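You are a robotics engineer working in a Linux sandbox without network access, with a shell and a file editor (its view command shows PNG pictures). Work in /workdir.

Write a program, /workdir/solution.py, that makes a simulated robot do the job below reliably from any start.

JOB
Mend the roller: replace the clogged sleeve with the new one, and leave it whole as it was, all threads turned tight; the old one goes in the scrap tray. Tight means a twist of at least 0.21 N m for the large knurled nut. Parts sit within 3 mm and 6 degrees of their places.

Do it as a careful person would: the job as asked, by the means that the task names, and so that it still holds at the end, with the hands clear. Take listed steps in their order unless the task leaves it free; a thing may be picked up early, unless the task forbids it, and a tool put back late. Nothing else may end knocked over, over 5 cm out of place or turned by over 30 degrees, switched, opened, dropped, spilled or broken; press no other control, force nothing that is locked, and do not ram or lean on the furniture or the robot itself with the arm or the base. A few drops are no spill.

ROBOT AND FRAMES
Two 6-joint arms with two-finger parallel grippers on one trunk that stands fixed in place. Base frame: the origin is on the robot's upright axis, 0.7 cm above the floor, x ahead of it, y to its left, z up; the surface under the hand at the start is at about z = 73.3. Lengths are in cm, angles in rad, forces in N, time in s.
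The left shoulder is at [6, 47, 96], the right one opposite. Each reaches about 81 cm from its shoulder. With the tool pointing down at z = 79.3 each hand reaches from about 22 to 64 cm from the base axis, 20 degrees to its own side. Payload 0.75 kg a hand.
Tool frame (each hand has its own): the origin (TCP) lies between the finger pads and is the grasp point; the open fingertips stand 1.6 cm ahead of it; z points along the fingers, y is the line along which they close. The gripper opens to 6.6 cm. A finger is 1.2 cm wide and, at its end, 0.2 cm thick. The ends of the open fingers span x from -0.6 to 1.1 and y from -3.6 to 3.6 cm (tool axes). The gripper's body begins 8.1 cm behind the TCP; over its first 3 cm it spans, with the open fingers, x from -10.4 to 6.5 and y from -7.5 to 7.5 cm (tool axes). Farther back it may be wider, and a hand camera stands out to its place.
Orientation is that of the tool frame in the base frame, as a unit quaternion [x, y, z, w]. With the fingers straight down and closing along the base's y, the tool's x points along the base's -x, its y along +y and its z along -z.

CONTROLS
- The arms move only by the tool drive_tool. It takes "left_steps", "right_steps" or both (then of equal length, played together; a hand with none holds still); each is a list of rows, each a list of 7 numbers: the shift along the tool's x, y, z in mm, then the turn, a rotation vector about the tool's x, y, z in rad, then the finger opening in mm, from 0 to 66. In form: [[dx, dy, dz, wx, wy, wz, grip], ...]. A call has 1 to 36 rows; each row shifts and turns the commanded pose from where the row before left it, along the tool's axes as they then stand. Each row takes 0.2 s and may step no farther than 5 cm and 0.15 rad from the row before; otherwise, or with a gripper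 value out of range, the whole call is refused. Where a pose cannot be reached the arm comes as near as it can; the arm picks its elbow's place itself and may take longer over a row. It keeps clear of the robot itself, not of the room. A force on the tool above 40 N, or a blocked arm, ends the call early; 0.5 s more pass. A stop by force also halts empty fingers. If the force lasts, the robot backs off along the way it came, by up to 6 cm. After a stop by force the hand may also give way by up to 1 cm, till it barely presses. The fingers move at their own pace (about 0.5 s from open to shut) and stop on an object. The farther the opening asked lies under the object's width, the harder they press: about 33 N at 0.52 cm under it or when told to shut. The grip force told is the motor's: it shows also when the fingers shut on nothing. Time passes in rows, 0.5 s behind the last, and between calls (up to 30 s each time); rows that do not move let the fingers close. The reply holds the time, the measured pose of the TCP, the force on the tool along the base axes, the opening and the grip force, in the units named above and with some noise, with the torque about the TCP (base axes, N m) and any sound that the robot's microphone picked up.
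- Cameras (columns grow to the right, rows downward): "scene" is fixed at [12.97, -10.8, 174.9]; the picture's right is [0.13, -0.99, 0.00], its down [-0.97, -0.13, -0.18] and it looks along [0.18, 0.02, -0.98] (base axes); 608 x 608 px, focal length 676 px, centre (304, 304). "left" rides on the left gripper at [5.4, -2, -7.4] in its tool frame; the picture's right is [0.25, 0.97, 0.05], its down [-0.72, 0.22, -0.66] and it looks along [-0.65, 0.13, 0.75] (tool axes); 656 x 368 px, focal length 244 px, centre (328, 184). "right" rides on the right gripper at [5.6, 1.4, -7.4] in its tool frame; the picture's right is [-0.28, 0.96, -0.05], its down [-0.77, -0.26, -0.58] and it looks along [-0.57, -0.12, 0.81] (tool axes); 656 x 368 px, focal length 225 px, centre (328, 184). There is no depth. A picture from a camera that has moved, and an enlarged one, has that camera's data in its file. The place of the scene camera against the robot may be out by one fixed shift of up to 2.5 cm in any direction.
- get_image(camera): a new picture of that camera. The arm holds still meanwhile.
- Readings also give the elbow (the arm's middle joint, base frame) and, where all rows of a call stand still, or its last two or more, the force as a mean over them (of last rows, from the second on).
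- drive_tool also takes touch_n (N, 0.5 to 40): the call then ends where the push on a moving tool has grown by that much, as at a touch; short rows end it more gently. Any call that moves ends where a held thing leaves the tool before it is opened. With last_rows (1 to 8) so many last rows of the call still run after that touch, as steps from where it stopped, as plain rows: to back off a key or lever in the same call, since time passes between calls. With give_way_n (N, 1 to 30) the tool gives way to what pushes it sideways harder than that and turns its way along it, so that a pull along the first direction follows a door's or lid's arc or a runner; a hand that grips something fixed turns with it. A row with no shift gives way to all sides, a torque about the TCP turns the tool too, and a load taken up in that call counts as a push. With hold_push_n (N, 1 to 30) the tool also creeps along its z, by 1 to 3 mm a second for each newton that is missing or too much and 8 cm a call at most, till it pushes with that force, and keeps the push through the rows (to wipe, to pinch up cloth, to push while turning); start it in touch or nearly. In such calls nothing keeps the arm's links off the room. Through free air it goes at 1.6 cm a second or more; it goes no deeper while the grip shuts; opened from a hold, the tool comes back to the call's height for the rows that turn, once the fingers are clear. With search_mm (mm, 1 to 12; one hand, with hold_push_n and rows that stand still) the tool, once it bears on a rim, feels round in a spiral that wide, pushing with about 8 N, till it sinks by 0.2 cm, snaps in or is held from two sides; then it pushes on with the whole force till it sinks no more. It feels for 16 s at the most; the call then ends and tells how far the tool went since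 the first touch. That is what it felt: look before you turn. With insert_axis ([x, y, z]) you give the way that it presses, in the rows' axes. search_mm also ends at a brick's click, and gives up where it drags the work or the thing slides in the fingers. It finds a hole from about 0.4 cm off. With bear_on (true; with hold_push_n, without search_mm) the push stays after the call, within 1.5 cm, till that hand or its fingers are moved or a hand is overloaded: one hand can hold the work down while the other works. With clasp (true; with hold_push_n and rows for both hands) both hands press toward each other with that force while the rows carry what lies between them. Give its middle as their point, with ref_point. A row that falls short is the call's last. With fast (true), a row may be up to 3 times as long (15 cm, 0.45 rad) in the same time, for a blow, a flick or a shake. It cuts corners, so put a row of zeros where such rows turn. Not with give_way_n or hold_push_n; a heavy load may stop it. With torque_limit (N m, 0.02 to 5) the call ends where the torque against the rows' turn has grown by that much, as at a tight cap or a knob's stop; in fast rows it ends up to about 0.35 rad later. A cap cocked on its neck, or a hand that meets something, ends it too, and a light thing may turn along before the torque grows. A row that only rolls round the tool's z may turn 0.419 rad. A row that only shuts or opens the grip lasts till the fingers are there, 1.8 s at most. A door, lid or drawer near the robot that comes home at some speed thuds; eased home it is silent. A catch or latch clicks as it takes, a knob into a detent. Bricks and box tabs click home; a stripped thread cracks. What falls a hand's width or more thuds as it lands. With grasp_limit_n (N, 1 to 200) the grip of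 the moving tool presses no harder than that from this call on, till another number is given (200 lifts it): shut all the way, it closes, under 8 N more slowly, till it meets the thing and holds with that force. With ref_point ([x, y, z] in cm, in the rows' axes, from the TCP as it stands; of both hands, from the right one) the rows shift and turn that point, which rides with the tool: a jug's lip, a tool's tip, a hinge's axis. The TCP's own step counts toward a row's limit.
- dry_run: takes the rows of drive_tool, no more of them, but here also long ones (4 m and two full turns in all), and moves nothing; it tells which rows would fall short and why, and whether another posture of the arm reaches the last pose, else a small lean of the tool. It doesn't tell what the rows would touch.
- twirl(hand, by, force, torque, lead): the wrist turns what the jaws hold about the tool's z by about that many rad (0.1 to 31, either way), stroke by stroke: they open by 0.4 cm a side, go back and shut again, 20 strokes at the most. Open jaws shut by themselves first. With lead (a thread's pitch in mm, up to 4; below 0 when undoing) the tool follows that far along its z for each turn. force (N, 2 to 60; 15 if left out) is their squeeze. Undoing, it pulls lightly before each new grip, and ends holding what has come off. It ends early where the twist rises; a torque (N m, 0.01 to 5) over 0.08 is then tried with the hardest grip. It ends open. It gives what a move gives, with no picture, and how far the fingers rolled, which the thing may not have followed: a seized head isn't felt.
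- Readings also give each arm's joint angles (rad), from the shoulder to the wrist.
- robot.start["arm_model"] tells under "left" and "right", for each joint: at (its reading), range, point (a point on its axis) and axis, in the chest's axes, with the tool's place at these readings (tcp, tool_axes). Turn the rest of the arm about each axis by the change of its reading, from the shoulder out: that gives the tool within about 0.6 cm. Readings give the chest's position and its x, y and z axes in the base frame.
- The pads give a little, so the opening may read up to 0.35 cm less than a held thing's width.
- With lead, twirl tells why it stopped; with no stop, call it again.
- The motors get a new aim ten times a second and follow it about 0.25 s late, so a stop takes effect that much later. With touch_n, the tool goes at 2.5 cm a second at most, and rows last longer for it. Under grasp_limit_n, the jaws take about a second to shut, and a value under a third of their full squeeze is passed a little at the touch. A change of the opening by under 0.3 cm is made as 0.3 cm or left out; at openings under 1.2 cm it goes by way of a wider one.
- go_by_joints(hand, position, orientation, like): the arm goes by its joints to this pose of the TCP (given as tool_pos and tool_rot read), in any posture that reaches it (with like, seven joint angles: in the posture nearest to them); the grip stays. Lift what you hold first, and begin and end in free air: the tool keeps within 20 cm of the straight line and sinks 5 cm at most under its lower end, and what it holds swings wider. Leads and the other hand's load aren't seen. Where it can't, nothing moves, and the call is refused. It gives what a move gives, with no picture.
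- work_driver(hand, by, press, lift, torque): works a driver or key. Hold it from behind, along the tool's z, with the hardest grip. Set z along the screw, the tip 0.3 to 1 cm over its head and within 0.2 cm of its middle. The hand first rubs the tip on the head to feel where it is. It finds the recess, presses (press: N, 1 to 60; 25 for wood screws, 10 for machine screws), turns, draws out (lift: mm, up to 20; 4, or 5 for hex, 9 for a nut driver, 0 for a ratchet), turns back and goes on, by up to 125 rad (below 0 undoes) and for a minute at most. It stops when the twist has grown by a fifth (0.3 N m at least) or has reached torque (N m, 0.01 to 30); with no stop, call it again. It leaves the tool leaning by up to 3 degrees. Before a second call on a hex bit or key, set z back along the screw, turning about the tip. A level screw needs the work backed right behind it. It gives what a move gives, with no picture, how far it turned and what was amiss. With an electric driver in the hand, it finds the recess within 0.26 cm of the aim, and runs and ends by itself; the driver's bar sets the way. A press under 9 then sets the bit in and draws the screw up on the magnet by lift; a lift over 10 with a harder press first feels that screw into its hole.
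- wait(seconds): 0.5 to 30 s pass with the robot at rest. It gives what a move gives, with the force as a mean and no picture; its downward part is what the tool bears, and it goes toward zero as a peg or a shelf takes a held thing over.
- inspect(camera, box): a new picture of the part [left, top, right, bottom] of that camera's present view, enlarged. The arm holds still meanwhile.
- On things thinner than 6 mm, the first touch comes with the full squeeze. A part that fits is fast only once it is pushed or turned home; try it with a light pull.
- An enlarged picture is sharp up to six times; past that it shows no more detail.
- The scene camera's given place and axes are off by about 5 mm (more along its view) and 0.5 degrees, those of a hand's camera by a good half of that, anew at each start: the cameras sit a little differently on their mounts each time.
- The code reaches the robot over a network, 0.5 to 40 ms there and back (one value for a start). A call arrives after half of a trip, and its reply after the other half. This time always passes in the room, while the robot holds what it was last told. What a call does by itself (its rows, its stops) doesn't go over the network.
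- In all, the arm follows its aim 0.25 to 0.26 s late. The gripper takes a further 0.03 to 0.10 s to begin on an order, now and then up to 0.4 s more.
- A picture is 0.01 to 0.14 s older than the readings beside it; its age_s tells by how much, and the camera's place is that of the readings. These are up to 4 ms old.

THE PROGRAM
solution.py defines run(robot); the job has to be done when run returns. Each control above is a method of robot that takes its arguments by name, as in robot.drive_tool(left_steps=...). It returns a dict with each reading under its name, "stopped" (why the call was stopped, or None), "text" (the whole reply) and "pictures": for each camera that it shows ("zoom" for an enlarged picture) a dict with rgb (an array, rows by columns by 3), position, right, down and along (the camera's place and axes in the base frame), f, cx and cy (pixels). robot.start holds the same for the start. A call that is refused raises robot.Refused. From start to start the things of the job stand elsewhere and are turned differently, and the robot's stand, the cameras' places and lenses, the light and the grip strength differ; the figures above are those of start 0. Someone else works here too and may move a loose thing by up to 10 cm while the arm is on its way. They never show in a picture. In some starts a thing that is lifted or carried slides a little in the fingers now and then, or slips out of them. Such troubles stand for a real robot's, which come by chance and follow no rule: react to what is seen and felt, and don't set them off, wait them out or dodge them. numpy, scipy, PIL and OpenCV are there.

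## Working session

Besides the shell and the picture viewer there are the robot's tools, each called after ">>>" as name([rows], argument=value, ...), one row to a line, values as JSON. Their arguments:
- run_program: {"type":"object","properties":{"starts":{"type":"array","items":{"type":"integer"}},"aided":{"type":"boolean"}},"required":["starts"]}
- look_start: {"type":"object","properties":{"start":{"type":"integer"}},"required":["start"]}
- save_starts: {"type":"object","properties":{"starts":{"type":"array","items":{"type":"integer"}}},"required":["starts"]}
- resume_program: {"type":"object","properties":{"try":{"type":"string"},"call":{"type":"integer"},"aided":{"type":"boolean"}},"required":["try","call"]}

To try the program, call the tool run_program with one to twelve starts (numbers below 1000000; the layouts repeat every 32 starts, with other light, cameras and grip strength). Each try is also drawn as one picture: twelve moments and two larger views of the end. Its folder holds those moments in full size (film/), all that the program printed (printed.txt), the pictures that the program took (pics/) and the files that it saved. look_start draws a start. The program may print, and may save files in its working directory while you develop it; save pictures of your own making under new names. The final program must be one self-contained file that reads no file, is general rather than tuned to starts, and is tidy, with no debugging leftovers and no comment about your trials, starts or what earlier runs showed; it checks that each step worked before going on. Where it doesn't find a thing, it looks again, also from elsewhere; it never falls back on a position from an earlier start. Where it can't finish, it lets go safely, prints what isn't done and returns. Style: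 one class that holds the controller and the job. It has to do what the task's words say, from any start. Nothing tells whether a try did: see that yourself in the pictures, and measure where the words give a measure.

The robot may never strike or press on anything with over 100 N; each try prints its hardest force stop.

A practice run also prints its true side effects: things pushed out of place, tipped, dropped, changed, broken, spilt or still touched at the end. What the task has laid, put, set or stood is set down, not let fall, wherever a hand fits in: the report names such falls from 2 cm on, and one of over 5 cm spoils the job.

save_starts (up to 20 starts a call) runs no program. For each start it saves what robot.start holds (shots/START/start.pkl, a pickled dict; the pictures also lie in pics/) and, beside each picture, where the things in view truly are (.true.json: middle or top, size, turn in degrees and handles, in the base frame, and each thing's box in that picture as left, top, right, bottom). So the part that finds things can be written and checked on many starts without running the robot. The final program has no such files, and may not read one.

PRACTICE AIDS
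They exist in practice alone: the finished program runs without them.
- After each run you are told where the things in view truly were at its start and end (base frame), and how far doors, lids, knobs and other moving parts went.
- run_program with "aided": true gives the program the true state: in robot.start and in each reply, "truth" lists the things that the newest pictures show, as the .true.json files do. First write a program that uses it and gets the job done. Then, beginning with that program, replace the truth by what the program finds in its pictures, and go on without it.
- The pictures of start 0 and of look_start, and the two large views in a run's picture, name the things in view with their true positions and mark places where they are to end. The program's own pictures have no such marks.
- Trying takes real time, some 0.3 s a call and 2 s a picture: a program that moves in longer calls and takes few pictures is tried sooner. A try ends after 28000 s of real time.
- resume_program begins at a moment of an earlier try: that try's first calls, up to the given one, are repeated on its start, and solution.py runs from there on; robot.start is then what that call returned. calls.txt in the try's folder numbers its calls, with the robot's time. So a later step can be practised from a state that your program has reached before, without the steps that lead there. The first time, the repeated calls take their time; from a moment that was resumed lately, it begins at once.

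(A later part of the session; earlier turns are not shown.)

View /workdir/dev/scenes0.png

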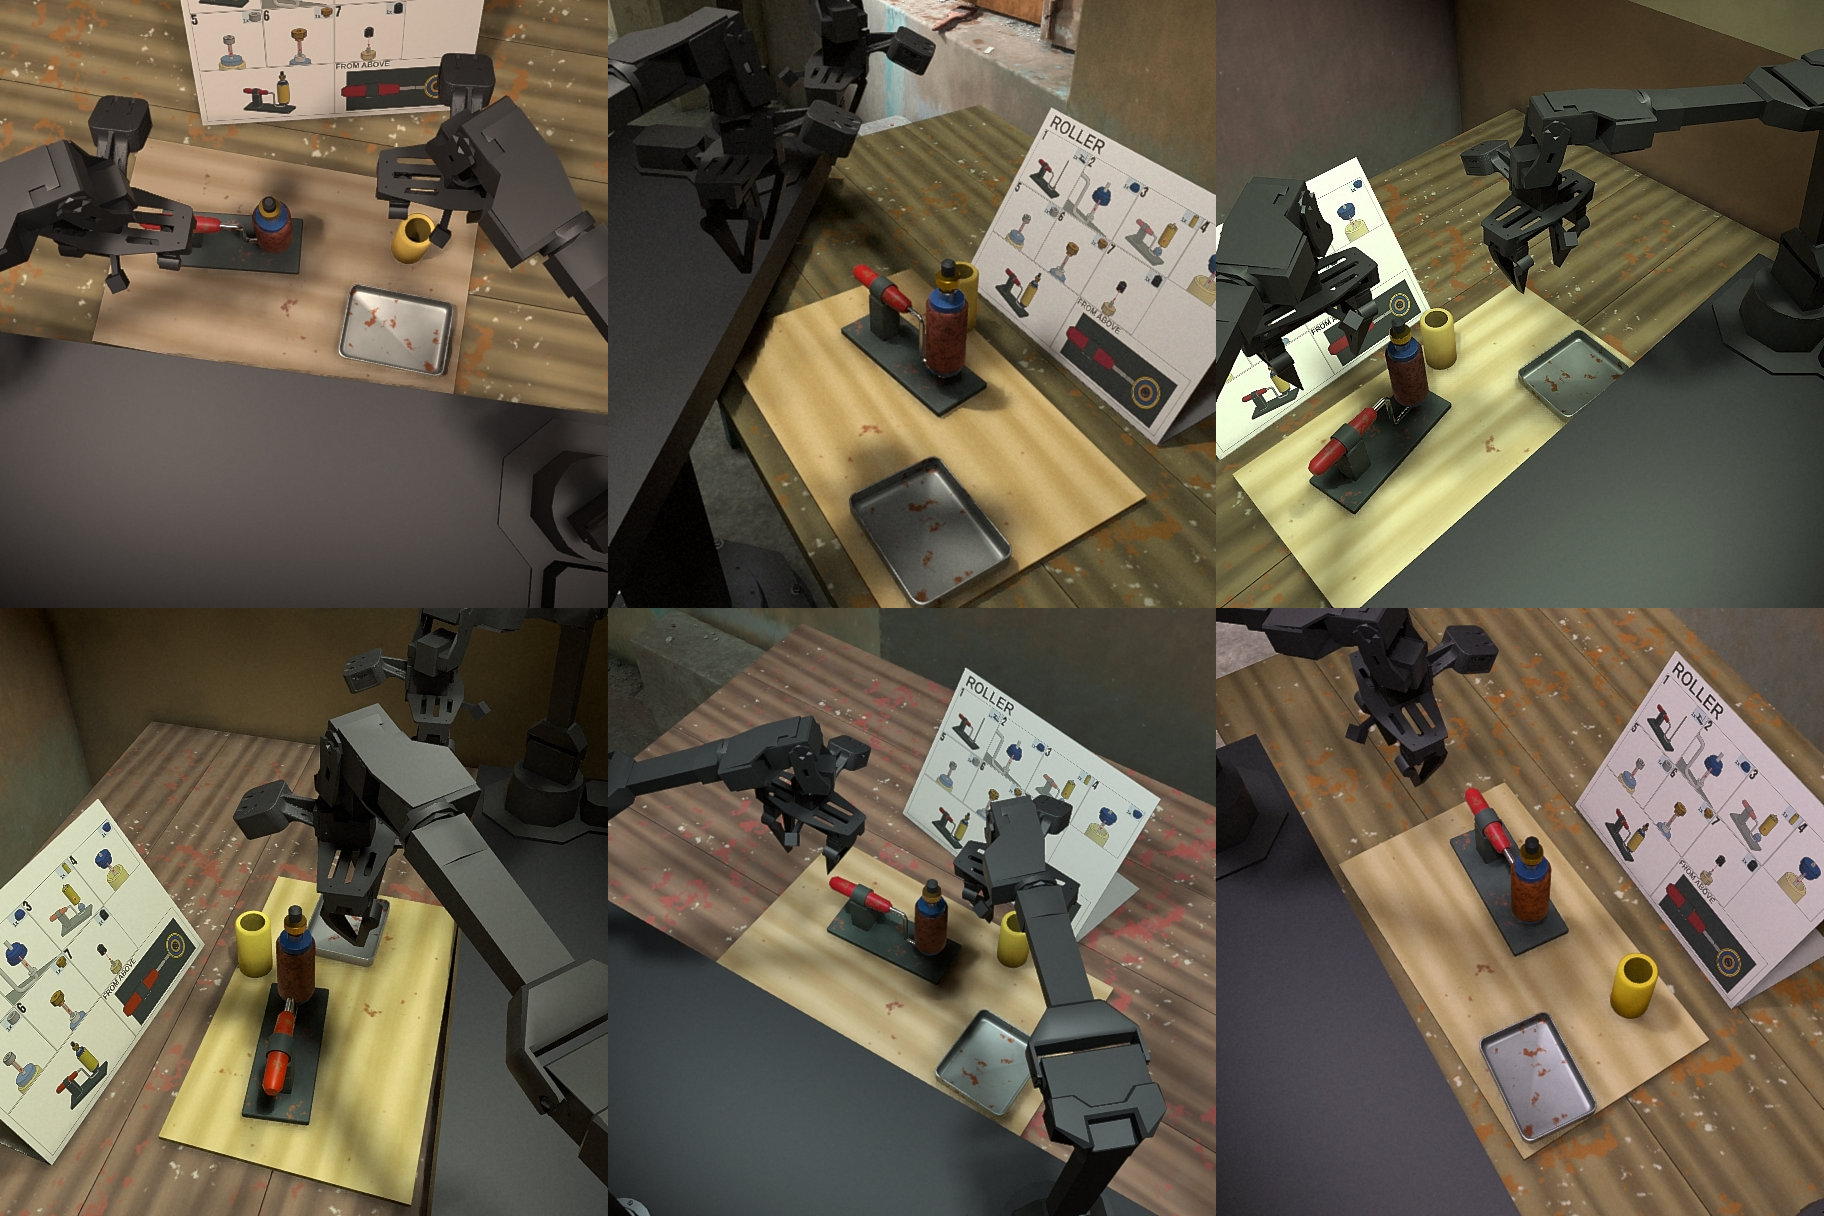

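View /workdir/dev/scenes6.png

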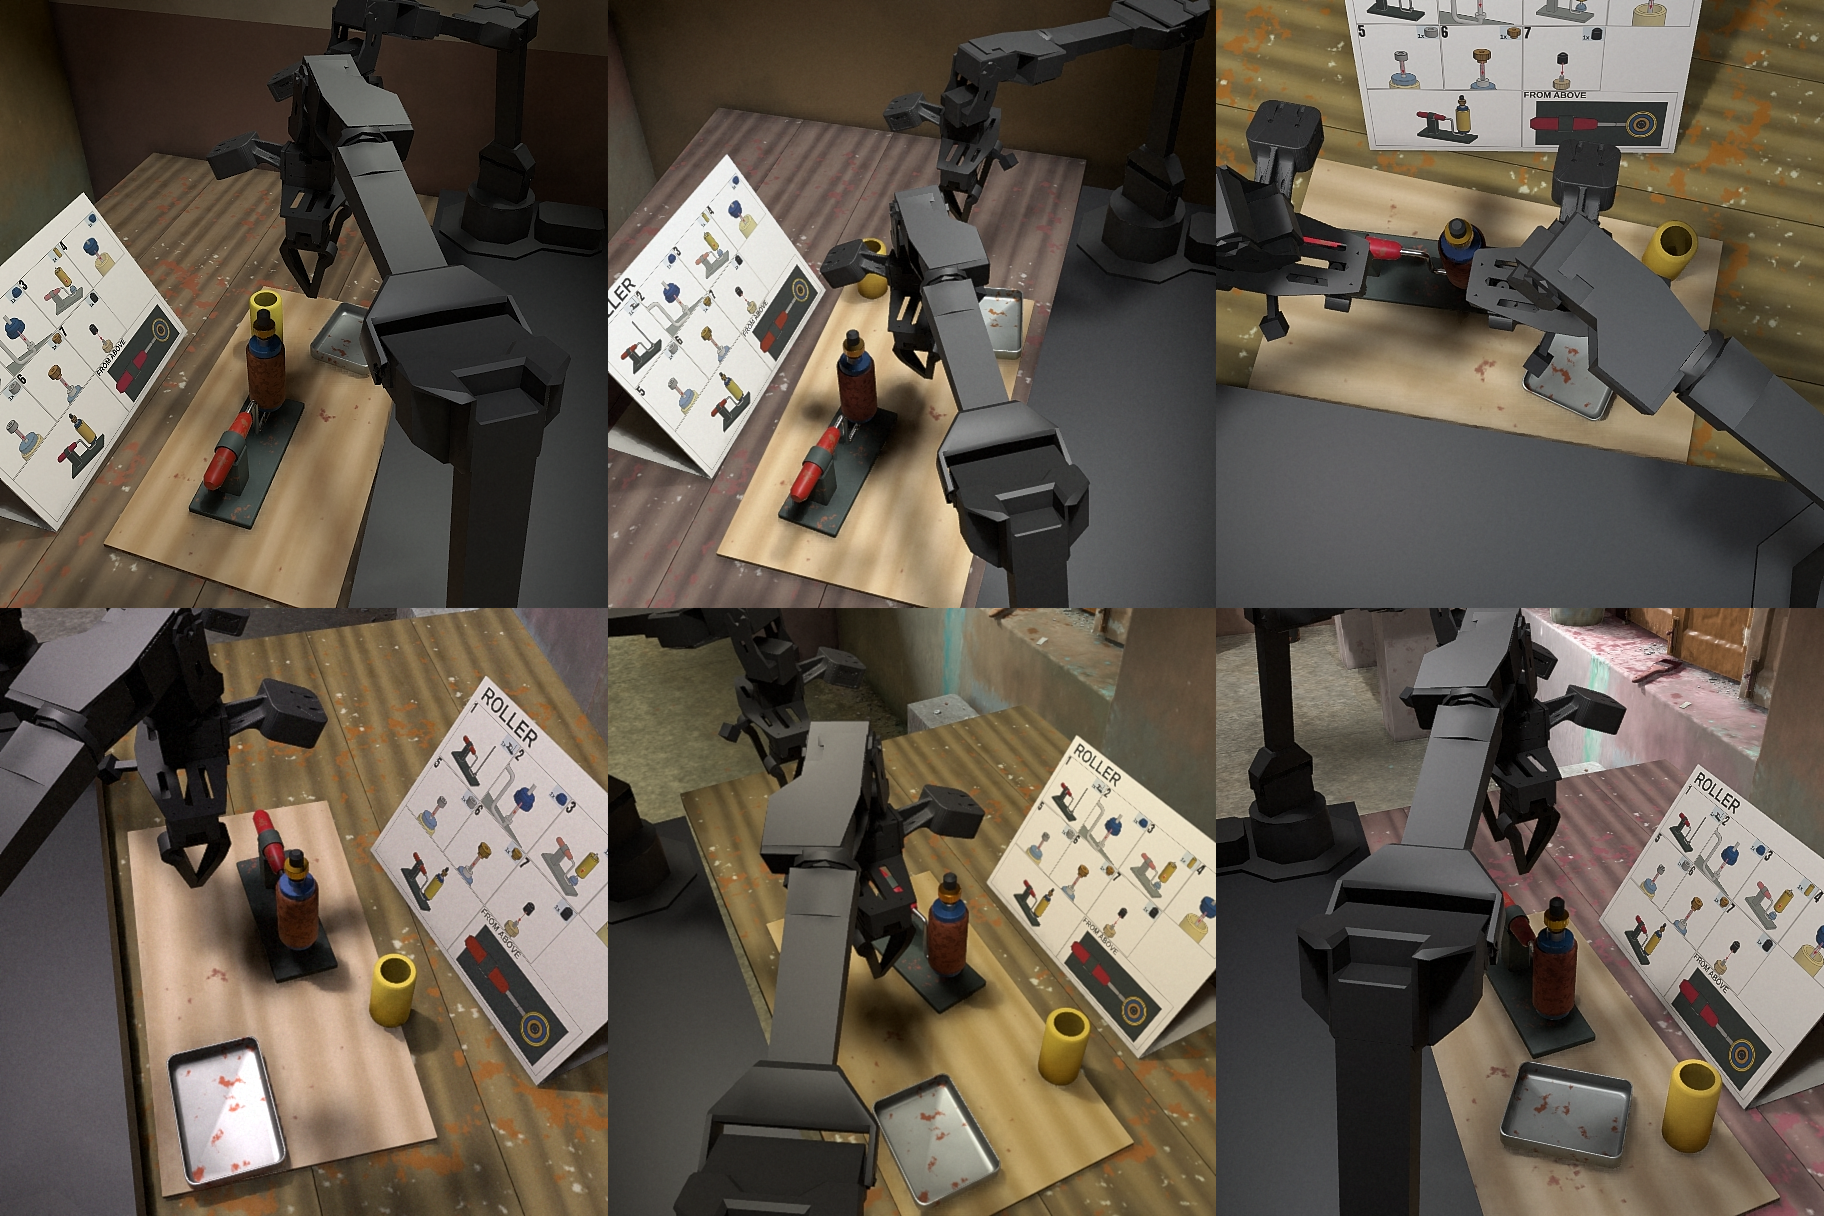

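```bash
cd /workdir; cat > dev/summ.py <<'E'
import json,pickle,numpy as np,glob,sys
from PIL import Image
N=32
for s in range(N):
    d=pickle.load(open(f'shots/{s}/start.pkl','rb'))
    T={}
    for c in ['scene','left','right']:
        for t in json.load(open(f'shots/{s}/pics/000_{c}.true.json'))['things']:
            T[t['name']]=t
    def g(n,k='centre'): return T[n][k] if n in T else None
    print(s,'cap',g('black tip cap'),'fyaw',g('paint roller frame','yaw'),'H',g('paint roller frame','size')[2],'new',g('new sleeve'),g('new sleeve','tilt'),'tray',g('scrap tray'),'board',g('roller job board'),g('roller job board','yaw'),'leaf',g('roller leaflet'), set(T)-{'black tip cap','paint roller frame','new sleeve','scrap tray','roller job board','roller leaflet','scrap','steel bush','large knurled nut','clogged sleeve','blue end disc'} or '')
E
python3 dev/summ.py
cat > solution.py <<'E'
import numpy as np
def proj(p,X):
    d=np.array(X)-p['position']
    z=d@p['along']
    return p['cx']+p['f']*(d@p['right'])/z,p['cy']+p['f']*(d@p['down'])/z
def run(robot):
    T={t['name']:t for t in robot.start['truth']} if isinstance(robot.start['truth'],list) else None
    print(robot.start['truth'])
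    p=robot.start['pictures']['scene']
    u,v=proj(p,T['large knurled nut']['centre'])
    r=robot.inspect(camera='scene',box=[u-50,v-30,u+50,v+70])
    print(r['text'],{k:(v if k!='rgb' else v.shape) for k,v in r['pictures']['zoom'].items()})
    r=robot.inspect(camera='scene',box=[360,40,608,288])
    r=robot.inspect(camera='scene',box=[400,100,520,220])
    r=robot.inspect(camera='scene',box=[488,170,608,290])
    r=robot.inspect(camera='scene',box=[370,150,520,300])
E
```

```text
0 cap [37.2, -2.4, 94.1] fyaw -86.0 H 19.8 new [39.5, -22.4, 79.1] 0 tray [26.4, -21.8, 75.5] board [34.2, -5.0, 73.8] -93.0 leaf [68.9, -6.6, 86.6] 
1 cap [46.5, 6.9, 94.9] fyaw -41.0 H 20.2 new [46.9, 20.6, 79.5] 0 tray [47.6, -16.7, 75.8] board [42.2, 2.4, 74.2] -50.0 leaf [67.5, 23.3, 87.0] 
2 cap [39.7, 1.8, 95.1] fyaw -79.0 H 20.1 new [45.0, -8.1, 79.8] 0 tray [26.4, -20.7, 76.1] board [32.9, -1.6, 74.4] -90.0 leaf [64.0, 7.0, 87.3] 
3 cap [40.6, 3.8, 96.4] fyaw -85.0 H 21.1 new [49.3, -3.4, 80.4] 0 tray [36.3, -14.7, 76.4] board [35.6, 1.8, 74.8] -92.0 leaf None 
4 cap [40.5, -9.8, 95.3] fyaw -88.0 H 19.9 new [48.0, -21.4, 80.2] 0 tray [28.2, -28.0, 76.7] board [35.6, -9.1, 75.0] -93.0 leaf None 
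5 cap [40.5, 12.9, 95.6] fyaw -93.0 H 21.0 new [46.5, -5.1, 79.7] 0 tray None board [36.5, 10.8, 74.1] -87.0 leaf None 
6 cap [36.4, 3.9, 95.7] fyaw -93.0 H 20.9 new [41.8, -12.4, 79.9] 0 tray [27.2, -16.8, 76.0] board [33.8, 1.5, 74.3] -93.0 leaf None 
7 cap [41.8, -2.3, 94.8] fyaw -95.0 H 20.5 new [49.9, -32.0, 79.2] 0 tray [28.0, -28.6, 75.4] board [37.7, -7.1, 73.8] -89.0 leaf None 
8 cap [37.2, 1.3, 96.3] fyaw -88.0 H 20.7 new [43.4, -23.2, 80.7] 0 tray [30.0, -14.7, 76.8] board [32.1, -2.0, 75.2] -93.0 leaf None 
9 cap [41.1, -9.1, 94.8] fyaw -86.0 H 19.6 new [50.3, -20.5, 80.0] 0 tray [27.7, -29.2, 76.4] board [35.7, -9.2, 74.8] -91.0 leaf None 
10 cap [46.7, 11.0, 97.2] fyaw -77.0 H 21.9 new [54.3, -9.5, 80.6] 0 tray [33.6, -12.5, 76.5] board [41.0, 6.3, 74.8] -88.0 leaf None 
11 cap [35.7, 1.0, 96.2] fyaw -86.0 H 21.5 new [45.0, -20.4, 79.9] 0 tray [32.3, -13.9, 75.9] board [32.4, -2.7, 74.2] -86.0 leaf None 
12 cap [45.0, -7.7, 93.9] fyaw -84.0 H 19.7 new [48.4, -32.2, 79.0] 0 tray [30.6, -27.0, 75.4] board [40.9, -8.3, 73.8] -96.0 leaf None 
13 cap [43.7, 5.6, 96.5] fyaw -79.0 H 22.1 new [43.1, -10.8, 79.7] 0 tray [27.9, -14.9, 75.5] board [36.0, 4.6, 73.9] -94.0 leaf None 
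14 cap [45.0, 7.2, 96.4] fyaw -76.0 H 21.8 new [48.6, -8.5, 79.8] 0 tray [28.0, -10.8, 75.6] board [36.5, 7.0, 74.1] -95.0 leaf None 
15 cap [39.1, -0.3, 97.0] fyaw -81.0 H 21.4 new [45.1, -21.4, 80.8] 0 tray [30.1, -16.7, 76.7] board [36.4, 0.5, 75.1] -86.0 leaf None 
16 cap [51.0, 14.8, 97.7] fyaw -68.0 H 22.2 new [52.7, -0.1, 80.9] 0 tray None board None None leaf None 
17 cap [40.7, 7.5, 96.4] fyaw -103.0 H 22.0 new [52.1, 4.9, 79.7] 0 tray [41.7, -20.6, 75.5] board [37.8, 5.4, 73.9] -97.0 leaf None 
18 cap [40.9, 3.9, 94.9] fyaw -99.0 H 20.6 new [52.9, -17.6, 79.2] 0 tray [38.2, -12.2, 75.4] board [39.5, 0.8, 73.8] -88.0 leaf None 
19 cap [42.2, 8.2, 97.5] fyaw -103.0 H 21.6 new [48.8, -16.7, 81.1] 0 tray [33.0, -13.3, 77.0] board [40.7, 5.2, 75.3] -94.0 leaf None 
20 cap [39.3, 2.3, 97.1] fyaw -94.0 H 21.8 new [45.8, -18.2, 80.6] 0 tray [32.1, -19.7, 76.5] board [38.1, 0.1, 74.8] -87.0 leaf None 
21 cap [39.8, 0.7, 93.8] fyaw -99.0 H 19.8 new [41.3, -30.7, 78.7] 0 tray [26.5, -19.3, 75.0] board [34.7, -1.2, 73.5] -96.0 leaf [69.1, 5.5, 86.3] 
22 cap [37.1, 10.1, 93.9] fyaw -103.0 H 19.7 new [46.4, 1.7, 79.0] 0 tray [31.9, -14.1, 75.3] board [34.7, 7.5, 73.7] -96.0 leaf None 
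23 cap [42.8, 6.5, 96.2] fyaw -83.0 H 21.0 new [49.9, -16.6, 80.3] 0 tray [32.8, -14.7, 76.4] board [38.3, 5.8, 74.7] -86.0 leaf None 
24 cap [42.5, 7.9, 97.0] fyaw -54.0 H 21.9 new [57.9, 4.2, 80.4] 0 tray [49.0, -10.8, 76.2] board [40.5, 5.9, 74.6] -43.0 leaf [55.4, 35.1, 87.5] 
25 cap [43.3, 6.5, 95.9] fyaw -90.0 H 21.1 new [55.6, 2.2, 79.9] 0 tray [37.9, -8.2, 75.9] board [41.6, 2.9, 74.3] -88.0 leaf None 
26 cap [40.6, 0.9, 95.8] fyaw -91.0 H 21.7 new [44.0, -25.2, 79.4] 0 tray [25.2, -22.6, 75.2] board [34.9, -2.8, 73.6] -96.0 leaf None 
27 cap [45.8, 6.5, 94.4] fyaw -106.0 H 18.9 new [50.5, -11.8, 80.0] 0 tray [34.7, -16.1, 76.6] board [44.1, 3.7, 75.0] -93.0 leaf None 
28 cap [40.4, 2.8, 95.9] fyaw -87.0 H 21.6 new [48.8, -9.4, 79.4] 0 tray [29.1, -19.6, 75.4] board [36.1, 0.4, 73.7] -88.0 leaf None 
29 cap [38.3, 4.4, 94.5] fyaw -89.0 H 19.2 new [35.8, -13.1, 79.9] 0 tray [25.8, -15.6, 76.5] board [34.9, 1.8, 74.8] -95.0 leaf [67.8, 9.2, 87.6] 
30 cap [37.5, 1.9, 96.4] fyaw -89.0 H 21.8 new [46.6, -2.5, 79.8] 0 tray [27.8, -18.0, 75.6] board [33.4, 0.5, 74.0] -85.0 leaf None 
31 cap [42.2, 3.4, 96.2] fyaw -114.0 H 21.2 new [39.9, -10.8, 80.1] 0 tray [29.3, -16.4, 76.1] board [39.1, 2.4, 74.5] -95.0 leaf None 
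```

>>> run_program(starts=[5], aided=true)

```text
start 5: the program ran to its end; ended at 0 s after 5 calls; force stops 0; side effects: none; picture: runs/005_start5/film.png
truly, at the start (base frame, cm): blue end disc middle [40.5, 12.9, 79.8], turned -93.0 degrees; new sleeve middle [46.5, -5.1, 79.7], turned 143.0 degrees; blue end disc middle [40.5, 12.9, 89.8], turned -93.0 degrees; steel bush middle [40.5, 12.9, 91.6], turned -93.0 degrees; large knurled nut middle [40.5, 12.9, 93.2], turned -93.0 degrees; black tip cap middle [40.5, 12.9, 95.6], turned -93.0 degrees; clogged sleeve middle [40.5, 12.9, 84.8], turned -93.0 degrees; scrap top [29.2, -8.4, 75.0], turned 86.0 degrees; paint roller frame middle [40.9, 20.8, 85.1], turned -93.0 degrees; roller job board middle [36.5, 10.8, 74.1], turned -87.0 degrees
truly, at the end (base frame, cm): blue end disc middle [40.5, 12.9, 79.8], turned -93.0 degrees; new sleeve middle [46.5, -5.1, 79.7], turned 143.0 degrees; blue end disc middle [40.5, 12.9, 89.8], turned -93.0 degrees; steel bush middle [40.5, 12.9, 91.6], turned -93.0 degrees; large knurled nut middle [40.5, 12.9, 93.2], turned -93.0 degrees; black tip cap middle [40.5, 12.9, 95.6], turned -93.0 degrees; clogged sleeve middle [40.5, 12.9, 84.8], turned -93.0 degrees; scrap top [29.2, -8.4, 75.0], turned 86.0 degrees; paint roller frame middle [40.9, 20.8, 85.1], turned -93.0 degrees; roller job board middle [36.5, 10.8, 74.1], turned -87.0 degrees
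[{'name': 'blue end disc', 'centre': [40.5, 12.9, 79.8], 'size': [4.5, 4.5, 2.2], 'yaw': -93.0, 'tilt': 0, 'foot_top_z': [78.7, 80.9]}, {'name': 'new sleeve', 'centre': [46.5, -5.1, 79.7], 'size': [5.5, 5.5, 10.2], 'yaw': 143.0, 'tilt': 0, 'foot_top_z': [74.6, 84.8]}, {'name': 'blue end disc', 'centre': [40.5, 12.9, 89.8], 'size': [4.5, 4.5, 2.2], 'yaw': -93.0, 'tilt': 180, 'foot_top_z': [88.7, 91.0]}, {'name': 'steel bush', 'centre': [40.5, 12.9, 91.6], 'size': [2.2, 2.2, 1.2], 'yaw': -93.0, 'tilt': 0, 'foot_top_z': [91.0, 92.2]}, {'name': 'large knurled nut', 'centre': [40.5, 12.9, 93.2], 'size': [3.1, 3.1, 2.0], 'yaw': -93.0, 'tilt': 0, 'foot_top_z': [92.2, 94.2]}, {'name': 'black tip cap', 'centre': [40.5, 12.9, 95.6], 'size': [1.8, 1.8, 1.9], 'yaw': -93.0, 'tilt': 0, 'foot_top_z': [94.6, 96.6]}, {'name': 'clogged sleeve', 'centre': [40.5, 12.9, 84.8], 'size': [5.5, 5.5, 10.2], 'yaw': -93.0, 'tilt': 0, 'foot_top_z': [79.7, 89.9]}, {'name': 'scrap', 'top': [29.2, -8.4, 75.0], 'size': [15.0, 10.2], 'yaw': 86.0}, {'name': 'paint roller frame', 'centre': [40.9, 20.8, 85.1], 'size': [24.0, 9.2, 21.0], 'yaw': -93.0, 'tilt': 0, 'foot_top_z': [74.6, 95.6]}, {'name': 'roller job board', 'centre': [36.5, 10.8, 74.1], 'size': [54.1, 30.8, 0.9], 'yaw': -87.0, 'tilt': 0, 'foot_top_z': [73.7, 74.6]}]
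6.08 times; it has an f, cx and cy of its own {'position': array([  9.65, -37.73, 184.84]), 'right': array([ 0.8682, -0.4963,  0.    ]), 'down': array([-0.4283, -0.7494, -0.5049]), 'along': array([ 0.2506,  0.4384, -0.8631]), 'f': 5078.2, 'cx': 226.8, 'cy': 409.8, 'age_s': 0.135, 'rgb': (608, 608, 3)}
```

```bash
cd /workdir; ls -R runs/005_start5; cat runs/005_start5/calls.txt; cat > dev/mont.py <<'E'
import sys
from PIL import Image
out=sys.argv[1]; cols=int(sys.argv[2]); sc=float(sys.argv[3])
ims=[Image.open(f).convert('RGB') for f in sys.argv[4:]]
ims=[i.resize((int(i.width*sc),int(i.height*sc)),Image.LANCZOS) for i in ims]
w=max(i.width for i in ims);h=max(i.height for i in ims)
W=Image.new('RGB',(w*cols,h*((len(ims)+cols-1)//cols)))
from PIL import ImageDraw
d=ImageDraw.Draw(W)
for k,i in enumerate(ims):
    W.paste(i,(w*(k%cols),h*(k//cols)))
    f=sys.argv[4+k].split('/')
    d.text((w*(k%cols)+3,h*(k//cols)+2),(f[1]+' ' if len(f)>2 else '')+f[-1][:-4],fill=(0,255,0))
W.save(out)
E
python3 dev/mont.py dev/m.png 3 1 runs/005_start5/pics/*zoom.png
```

```text
runs/005_start5:
calls.txt
film
film.png
pics
printed.txt
solution.py

runs/005_start5/film:
00_0s.png
01_0s.png
02_0s.png
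03_0s.png
04_0s.png
05_0s.png
06_0s.png
07_0s.png
08_0s.png
09_0s.png
10_0s.png
11_0s.png

runs/005_start5/pics:
000_left.json
000_left.png
000_right.json
000_right.png
000_scene.json
000_scene.png
001_zoom.json
001_zoom.png
002_zoom.json
002_zoom.png
003_zoom.json
003_zoom.png
004_zoom.json
004_zoom.png
005_zoom.json
005_zoom.png
1 0.1 s inspect
2 0.1 s inspect
3 0.1 s inspect
4 0.2 s inspect
5 0.2 s inspect
```

View /workdir/dev/m.png

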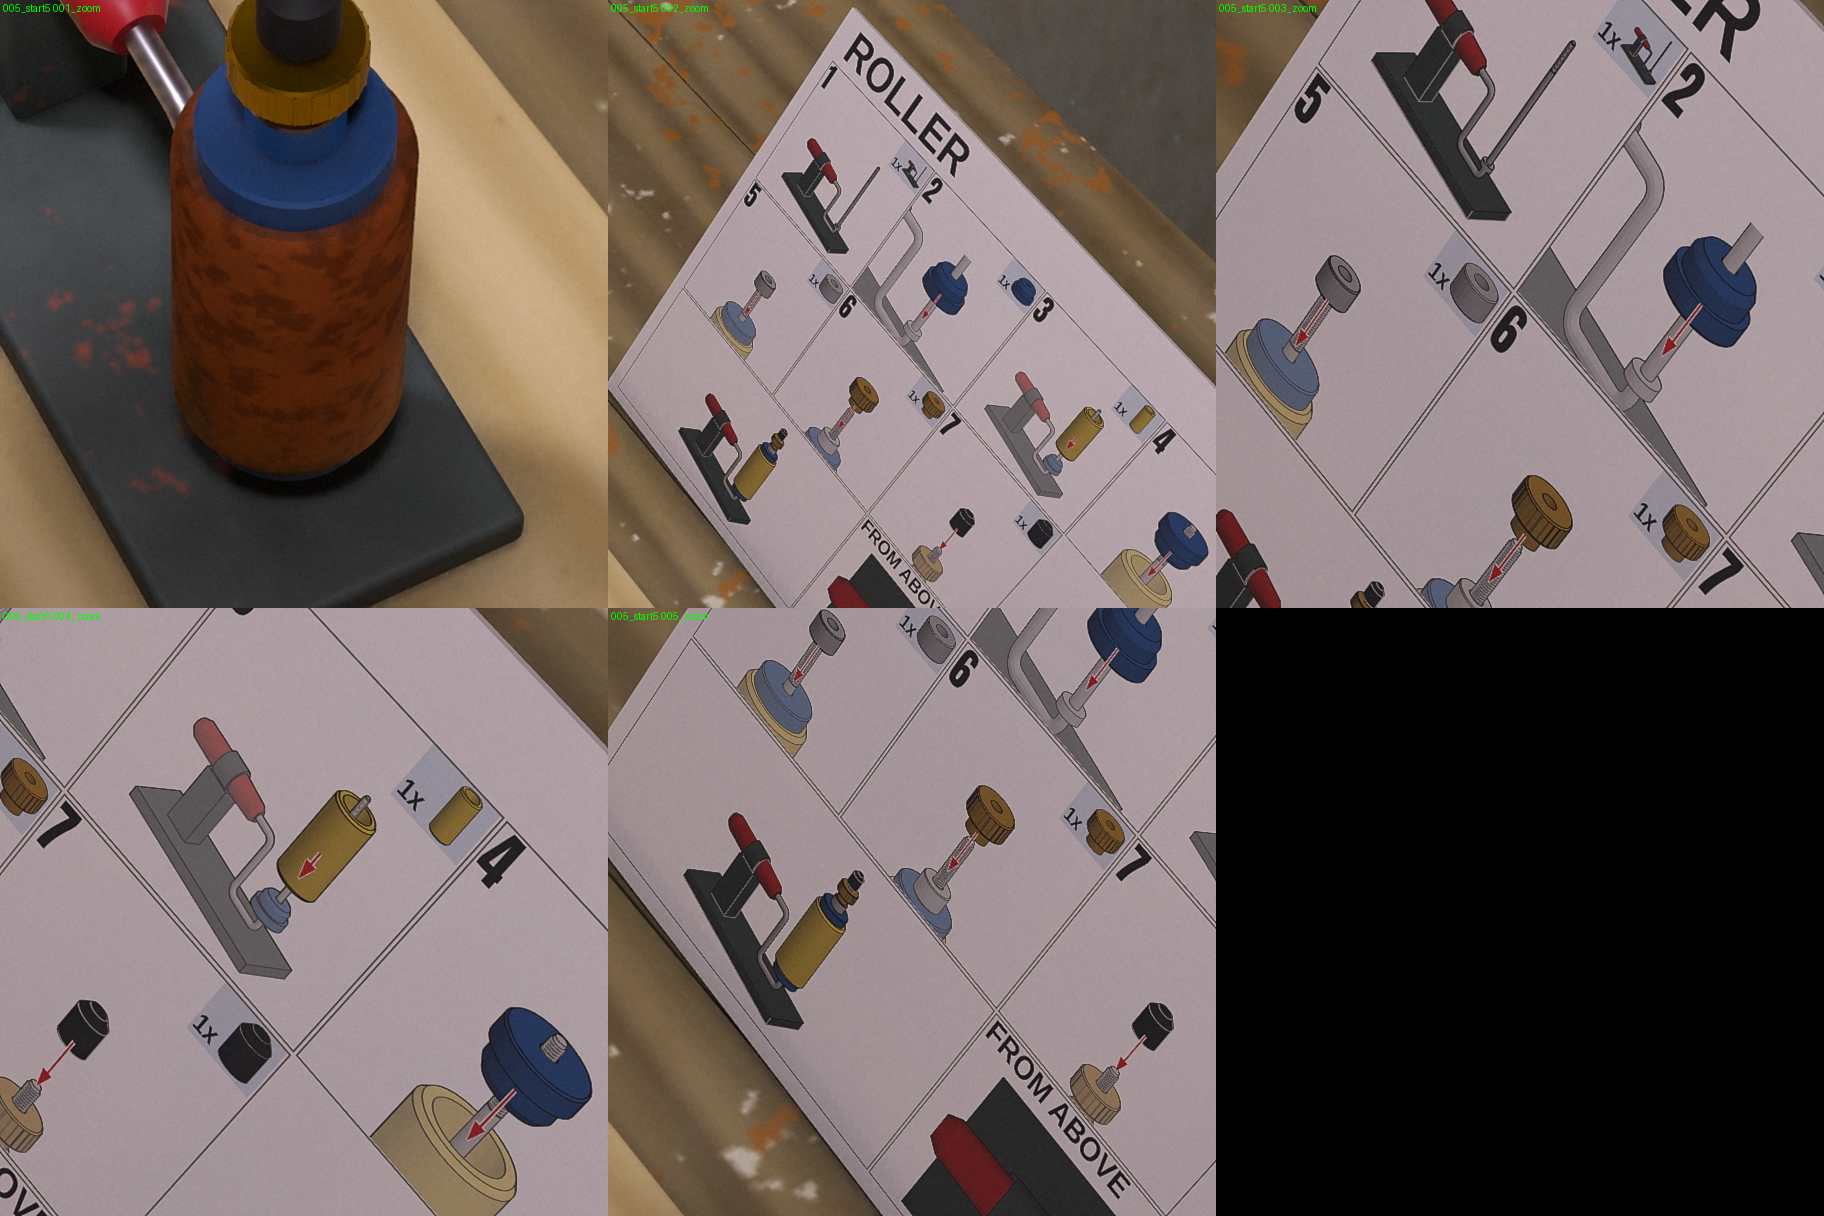

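```bash
cd /workdir; cat > solution.py <<'E'
import numpy as np, os, pickle, sys
from scipy.spatial.transform import Rotation as Rot
np.set_printoptions(precision=3,suppress=True,linewidth=160)
DOWN=np.diag([-1.,1,-1])
def Rz(a): return Rot.from_rotvec([0,0,a]).as_matrix()
LOG=[]
class A:
    def __init__(s,robot,h):
        s.r=robot;s.h=h;s.up(robot.start);s.cp=s.p.copy();s.cR=s.R.copy()
    def up(s,d):
        s.d=d;s.p=np.array(d[s.h+'_tool_pos']);s.R=Rot.from_quat(d[s.h+'_tool_rot']).as_matrix()
    def go(s,p,R,g=66,n=None,**k):
        rv=Rot.from_matrix(s.cR.T@R).as_rotvec()
        n=n or int(max(1,np.ceil(np.linalg.norm(p-s.cp)/2.5),np.ceil(np.linalg.norm(rv)/.14)))
        rows=[];dp=(p-s.cp)/n
        for i in range(n):
            rows.append([*(s.cR.T@dp*10),*(rv/n),g]);s.cR=s.cR@Rot.from_rotvec(rv/n).as_matrix()
        s.cp=np.array(p,float)
        d=s.r.drive_tool(**{s.h+'_steps':[[float(x) for x in r] for r in rows]},**k);s.up(d)
        LOG.append(dict(cp=s.cp,cR=s.cR,h=s.h,d=d))
        print(d['t'],'cmd',s.cp,'err',s.p-s.cp,np.degrees(Rot.from_matrix(s.R@s.cR.T).as_rotvec()),'F',d[s.h+'_wrist_force'],d[s.h+'_joint angles'],d['stopped'])
        return d
def run(robot):
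    print(os.getcwd(),os.listdir('.'),os.path.exists('/workdir/dev'))
    T={t['name']:t for t in robot.start['truth']}
    R=A(robot,'right');L=A(robot,'left')
    d=L.go(np.array([30,35,112.]),DOWN);print(d['text'],d.keys(),d['pictures'].keys())
    for i in range(3): R.go(R.cp,R.cR)
    c=np.array(T['black tip cap']['centre'])
    def pic(cam):
        d=robot.get_image(camera=cam);LOG.append(dict(pic=cam,d=d,last=R.d));return d
    R.go(np.array([30,-40,112.]),DOWN)
    d=pic('scene');print(d['text'],d.keys())
    pic('right')
    R.go(c+[0,0,12],DOWN);pic('right')
    R.go(c+[0,0,5],DOWN);pic('right')
    for ax in range(3):
        for k in [1]*6+[-1]*12+[1]*6:
            R.go(R.cp+np.eye(3)[ax]*.1*k,DOWN)
    for a in [-1.2,0,1.0,2.0,3.0]:
        R.go(c+[0,0,5],Rz(a)@DOWN);pic('right')
    R.go(c+[0,0,5],DOWN,g=30);pic('right')
    R.go(c+[0,0,5],DOWN,g=0);R.go(c+[0,0,5],DOWN,g=0);pic('right')
    R.go(c+[-12,0,5],DOWN);pic('right')
    R.go(c+[-12,0,-10],DOWN);pic('right')
    pickle.dump(LOG,open('log.pkl','wb'))
E
```

```text
(no output)
```

>>> run_program(starts=[0], aided=true)

```text
start 0: the program ran to its end; ended at 84 s after 102 calls; force stops 0; side effects: none; picture: runs/006_start0/film.png
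truly, at the start (base frame, cm): new sleeve middle [39.5, -22.4, 79.1], turned -85.0 degrees; blue end disc middle [37.2, -2.4, 88.6], turned -86.0 degrees; steel bush middle [37.2, -2.4, 90.2], turned -86.0 degrees; large knurled nut middle [37.2, -2.4, 92.0], turned 149.0 degrees; black tip cap middle [37.2, -2.4, 94.1], turned -86.0 degrees; clogged sleeve middle [37.2, -2.4, 83.9], turned -86.0 degrees; scrap top [26.4, -21.8, 74.7], turned 86.0 degrees; paint roller frame middle [36.7, 5.1, 84.1], turned -86.0 degrees; scrap tray middle [26.4, -21.8, 75.5], turned 86.0 degrees; roller job board middle [34.2, -5.0, 73.8], turned -93.0 degrees; roller leaflet middle [68.9, -6.6, 86.6], turned -79.0 degrees
truly, at the end (base frame, cm): blue end disc middle [37.2, -2.4, 79.1], turned -86.0 degrees; new sleeve middle [39.5, -22.4, 79.1], turned -85.0 degrees; blue end disc middle [37.2, -2.4, 88.6], turned -86.0 degrees; large knurled nut middle [37.2, -2.4, 92.0], turned 149.0 degrees; black tip cap middle [37.2, -2.4, 94.1], turned -86.0 degrees; clogged sleeve middle [37.2, -2.4, 83.9], turned -86.0 degrees; scrap top [26.4, -21.8, 74.7], turned 86.0 degrees; roller job board middle [34.2, -5.0, 73.8], turned -93.0 degrees; paint roller frame middle [36.7, 5.1, 84.1], turned -86.0 degrees; scrap tray middle [26.4, -21.8, 75.5], turned 86.0 degrees; roller leaflet middle [68.9, -6.6, 86.6], turned -79.0 degrees
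ne
59.1 cmd [37.2 -2.4 98.5] err [-0.19 -2.55  0.29] [-0.115 -0.115  0.   ] F [1.9, 2.9, 3.1] [0.937, 0.623, 0.0, 0.885, -0.002, 1.635, 0.935] None
59.8 cmd [37.2 -2.4 98.6] err [-0.22 -2.59  0.19] [-0.344 -0.     0.   ] F [-5.7, -7.4, -1.9] [0.937, 0.623, 0.0, 0.885, -0.002, 1.637, 0.935] None
60.5 cmd [37.2 -2.4 98.7] err [-0.27 -2.63  0.11] [-0.458  0.115  0.   ] F [-10.3, -13.1, -4.7] [0.937, 0.623, 0.0, 0.883, -0.002, 1.642, 0.935] None
61.3 cmd [37.2 -2.4 98.8] err [-0.29 -2.65  0.01] [-0.458  0.115  0.   ] F [-7.1, -8.8, -4.3] [0.937, 0.623, 0.0, 0.883, -0.002, 1.642, 0.935] None
62.0 cmd [37.2 -2.4 98.9] err [-0.31 -2.65  0.06] [-0.458  0.229  0.   ] F [-9.5, -13.2, -4.9] [0.937, 0.623, 0.0, 0.878, -0.002, 1.649, 0.935] None
62.7 cmd [37.2 -2.4 99. ] err [-0.27 -2.64  0.15] [-0.458  0.115  0.   ] F [-7.2, -9.9, -3.4] [0.937, 0.623, 0.0, 0.873, -0.002, 1.653, 0.935] None
63.4 cmd [37.2 -2.4 99.1] err [-0.29 -2.66  0.07] [-0.458  0.115  0.   ] F [-10.8, -13.7, -5.9] [0.937, 0.623, 0.0, 0.871, -0.002, 1.655, 0.935] None
65.8 cmd [37.2 -2.4 99.1] err [-0.17 -2.49 -0.03] [-0.224 -0.124  0.358] F [7.4, 7.3, 3.8] [0.937, 0.627, 0.0, 0.867, -0.003, 1.649, 2.129] None
68.1 cmd [37.2 -2.4 99.1] err [-0.25 -2.69 -0.11] [-0.802  0.115 -0.688] F [0.0, -0.8, -0.4] [0.937, 0.628, 0.0, 0.871, -0.005, 1.656, 0.949] None
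70.3 cmd [37.2 -2.4 99.1] err [-0.27 -2.72 -0.26] [-0.933  0.274 -0.578] F [-0.7, -1.7, -2.2] [0.937, 0.627, 0.0, 0.876, -0.005, 1.653, -0.054] None
72.4 cmd [37.2 -2.4 99.1] err [-0.3  -2.78 -0.37] [-0.895  0.302 -0.606] F [-5.2, -6.3, -3.7] [0.937, 0.627, 0.0, 0.88, -0.005, 1.653, -1.054] None
74.5 cmd [37.2 -2.4 99.1] err [-0.17 -2.59 -0.1 ] [-0.351 -0.09  -0.606] F [6.4, 8.5, 3.1] [0.937, 0.627, 0.0, 0.871, -0.007, 1.649, -2.054] None
79.5 cmd [37.2 -2.4 99.1] err [-0.24 -2.64 -0.17] [-0.573  0.115  0.344] F [2.1, 3.0, 0.4] [0.937, 0.627, 0.0, 0.873, -0.003, 1.651, 0.93] None
80.5 cmd [37.2 -2.4 99.1] err [-0.32 -2.6  -0.19] [-0.573  0.229  0.344] F [-5.3, -6.8, -3.1] [0.937, 0.628, 0.0, 0.873, 0.0, 1.653, 0.93] None
81.2 cmd [37.2 -2.4 99.1] err [-0.32 -2.6  -0.19] [-0.573  0.229  0.344] F [-5.2, -7.6, -3.4] [0.937, 0.628, 0.0, 0.873, 0.0, 1.653, 0.93] None
82.7 cmd [25.2 -2.4 99.1] err [-0.07 -2.71 -0.58] [-0.802  0.     0.458] F [6.2, 12.2, 1.9] [1.145, 0.374, 0.0, 1.307, -0.005, 1.475, 1.138] None
84.4 cmd [25.2 -2.4 84.1] err [-0.05 -2.42  0.62] [ 0.344 -0.573  0.458] F [-0.1, 0.5, 2.9] [1.147, 0.511, 0.0, 1.567, -0.007, 1.052, 1.141] None
```

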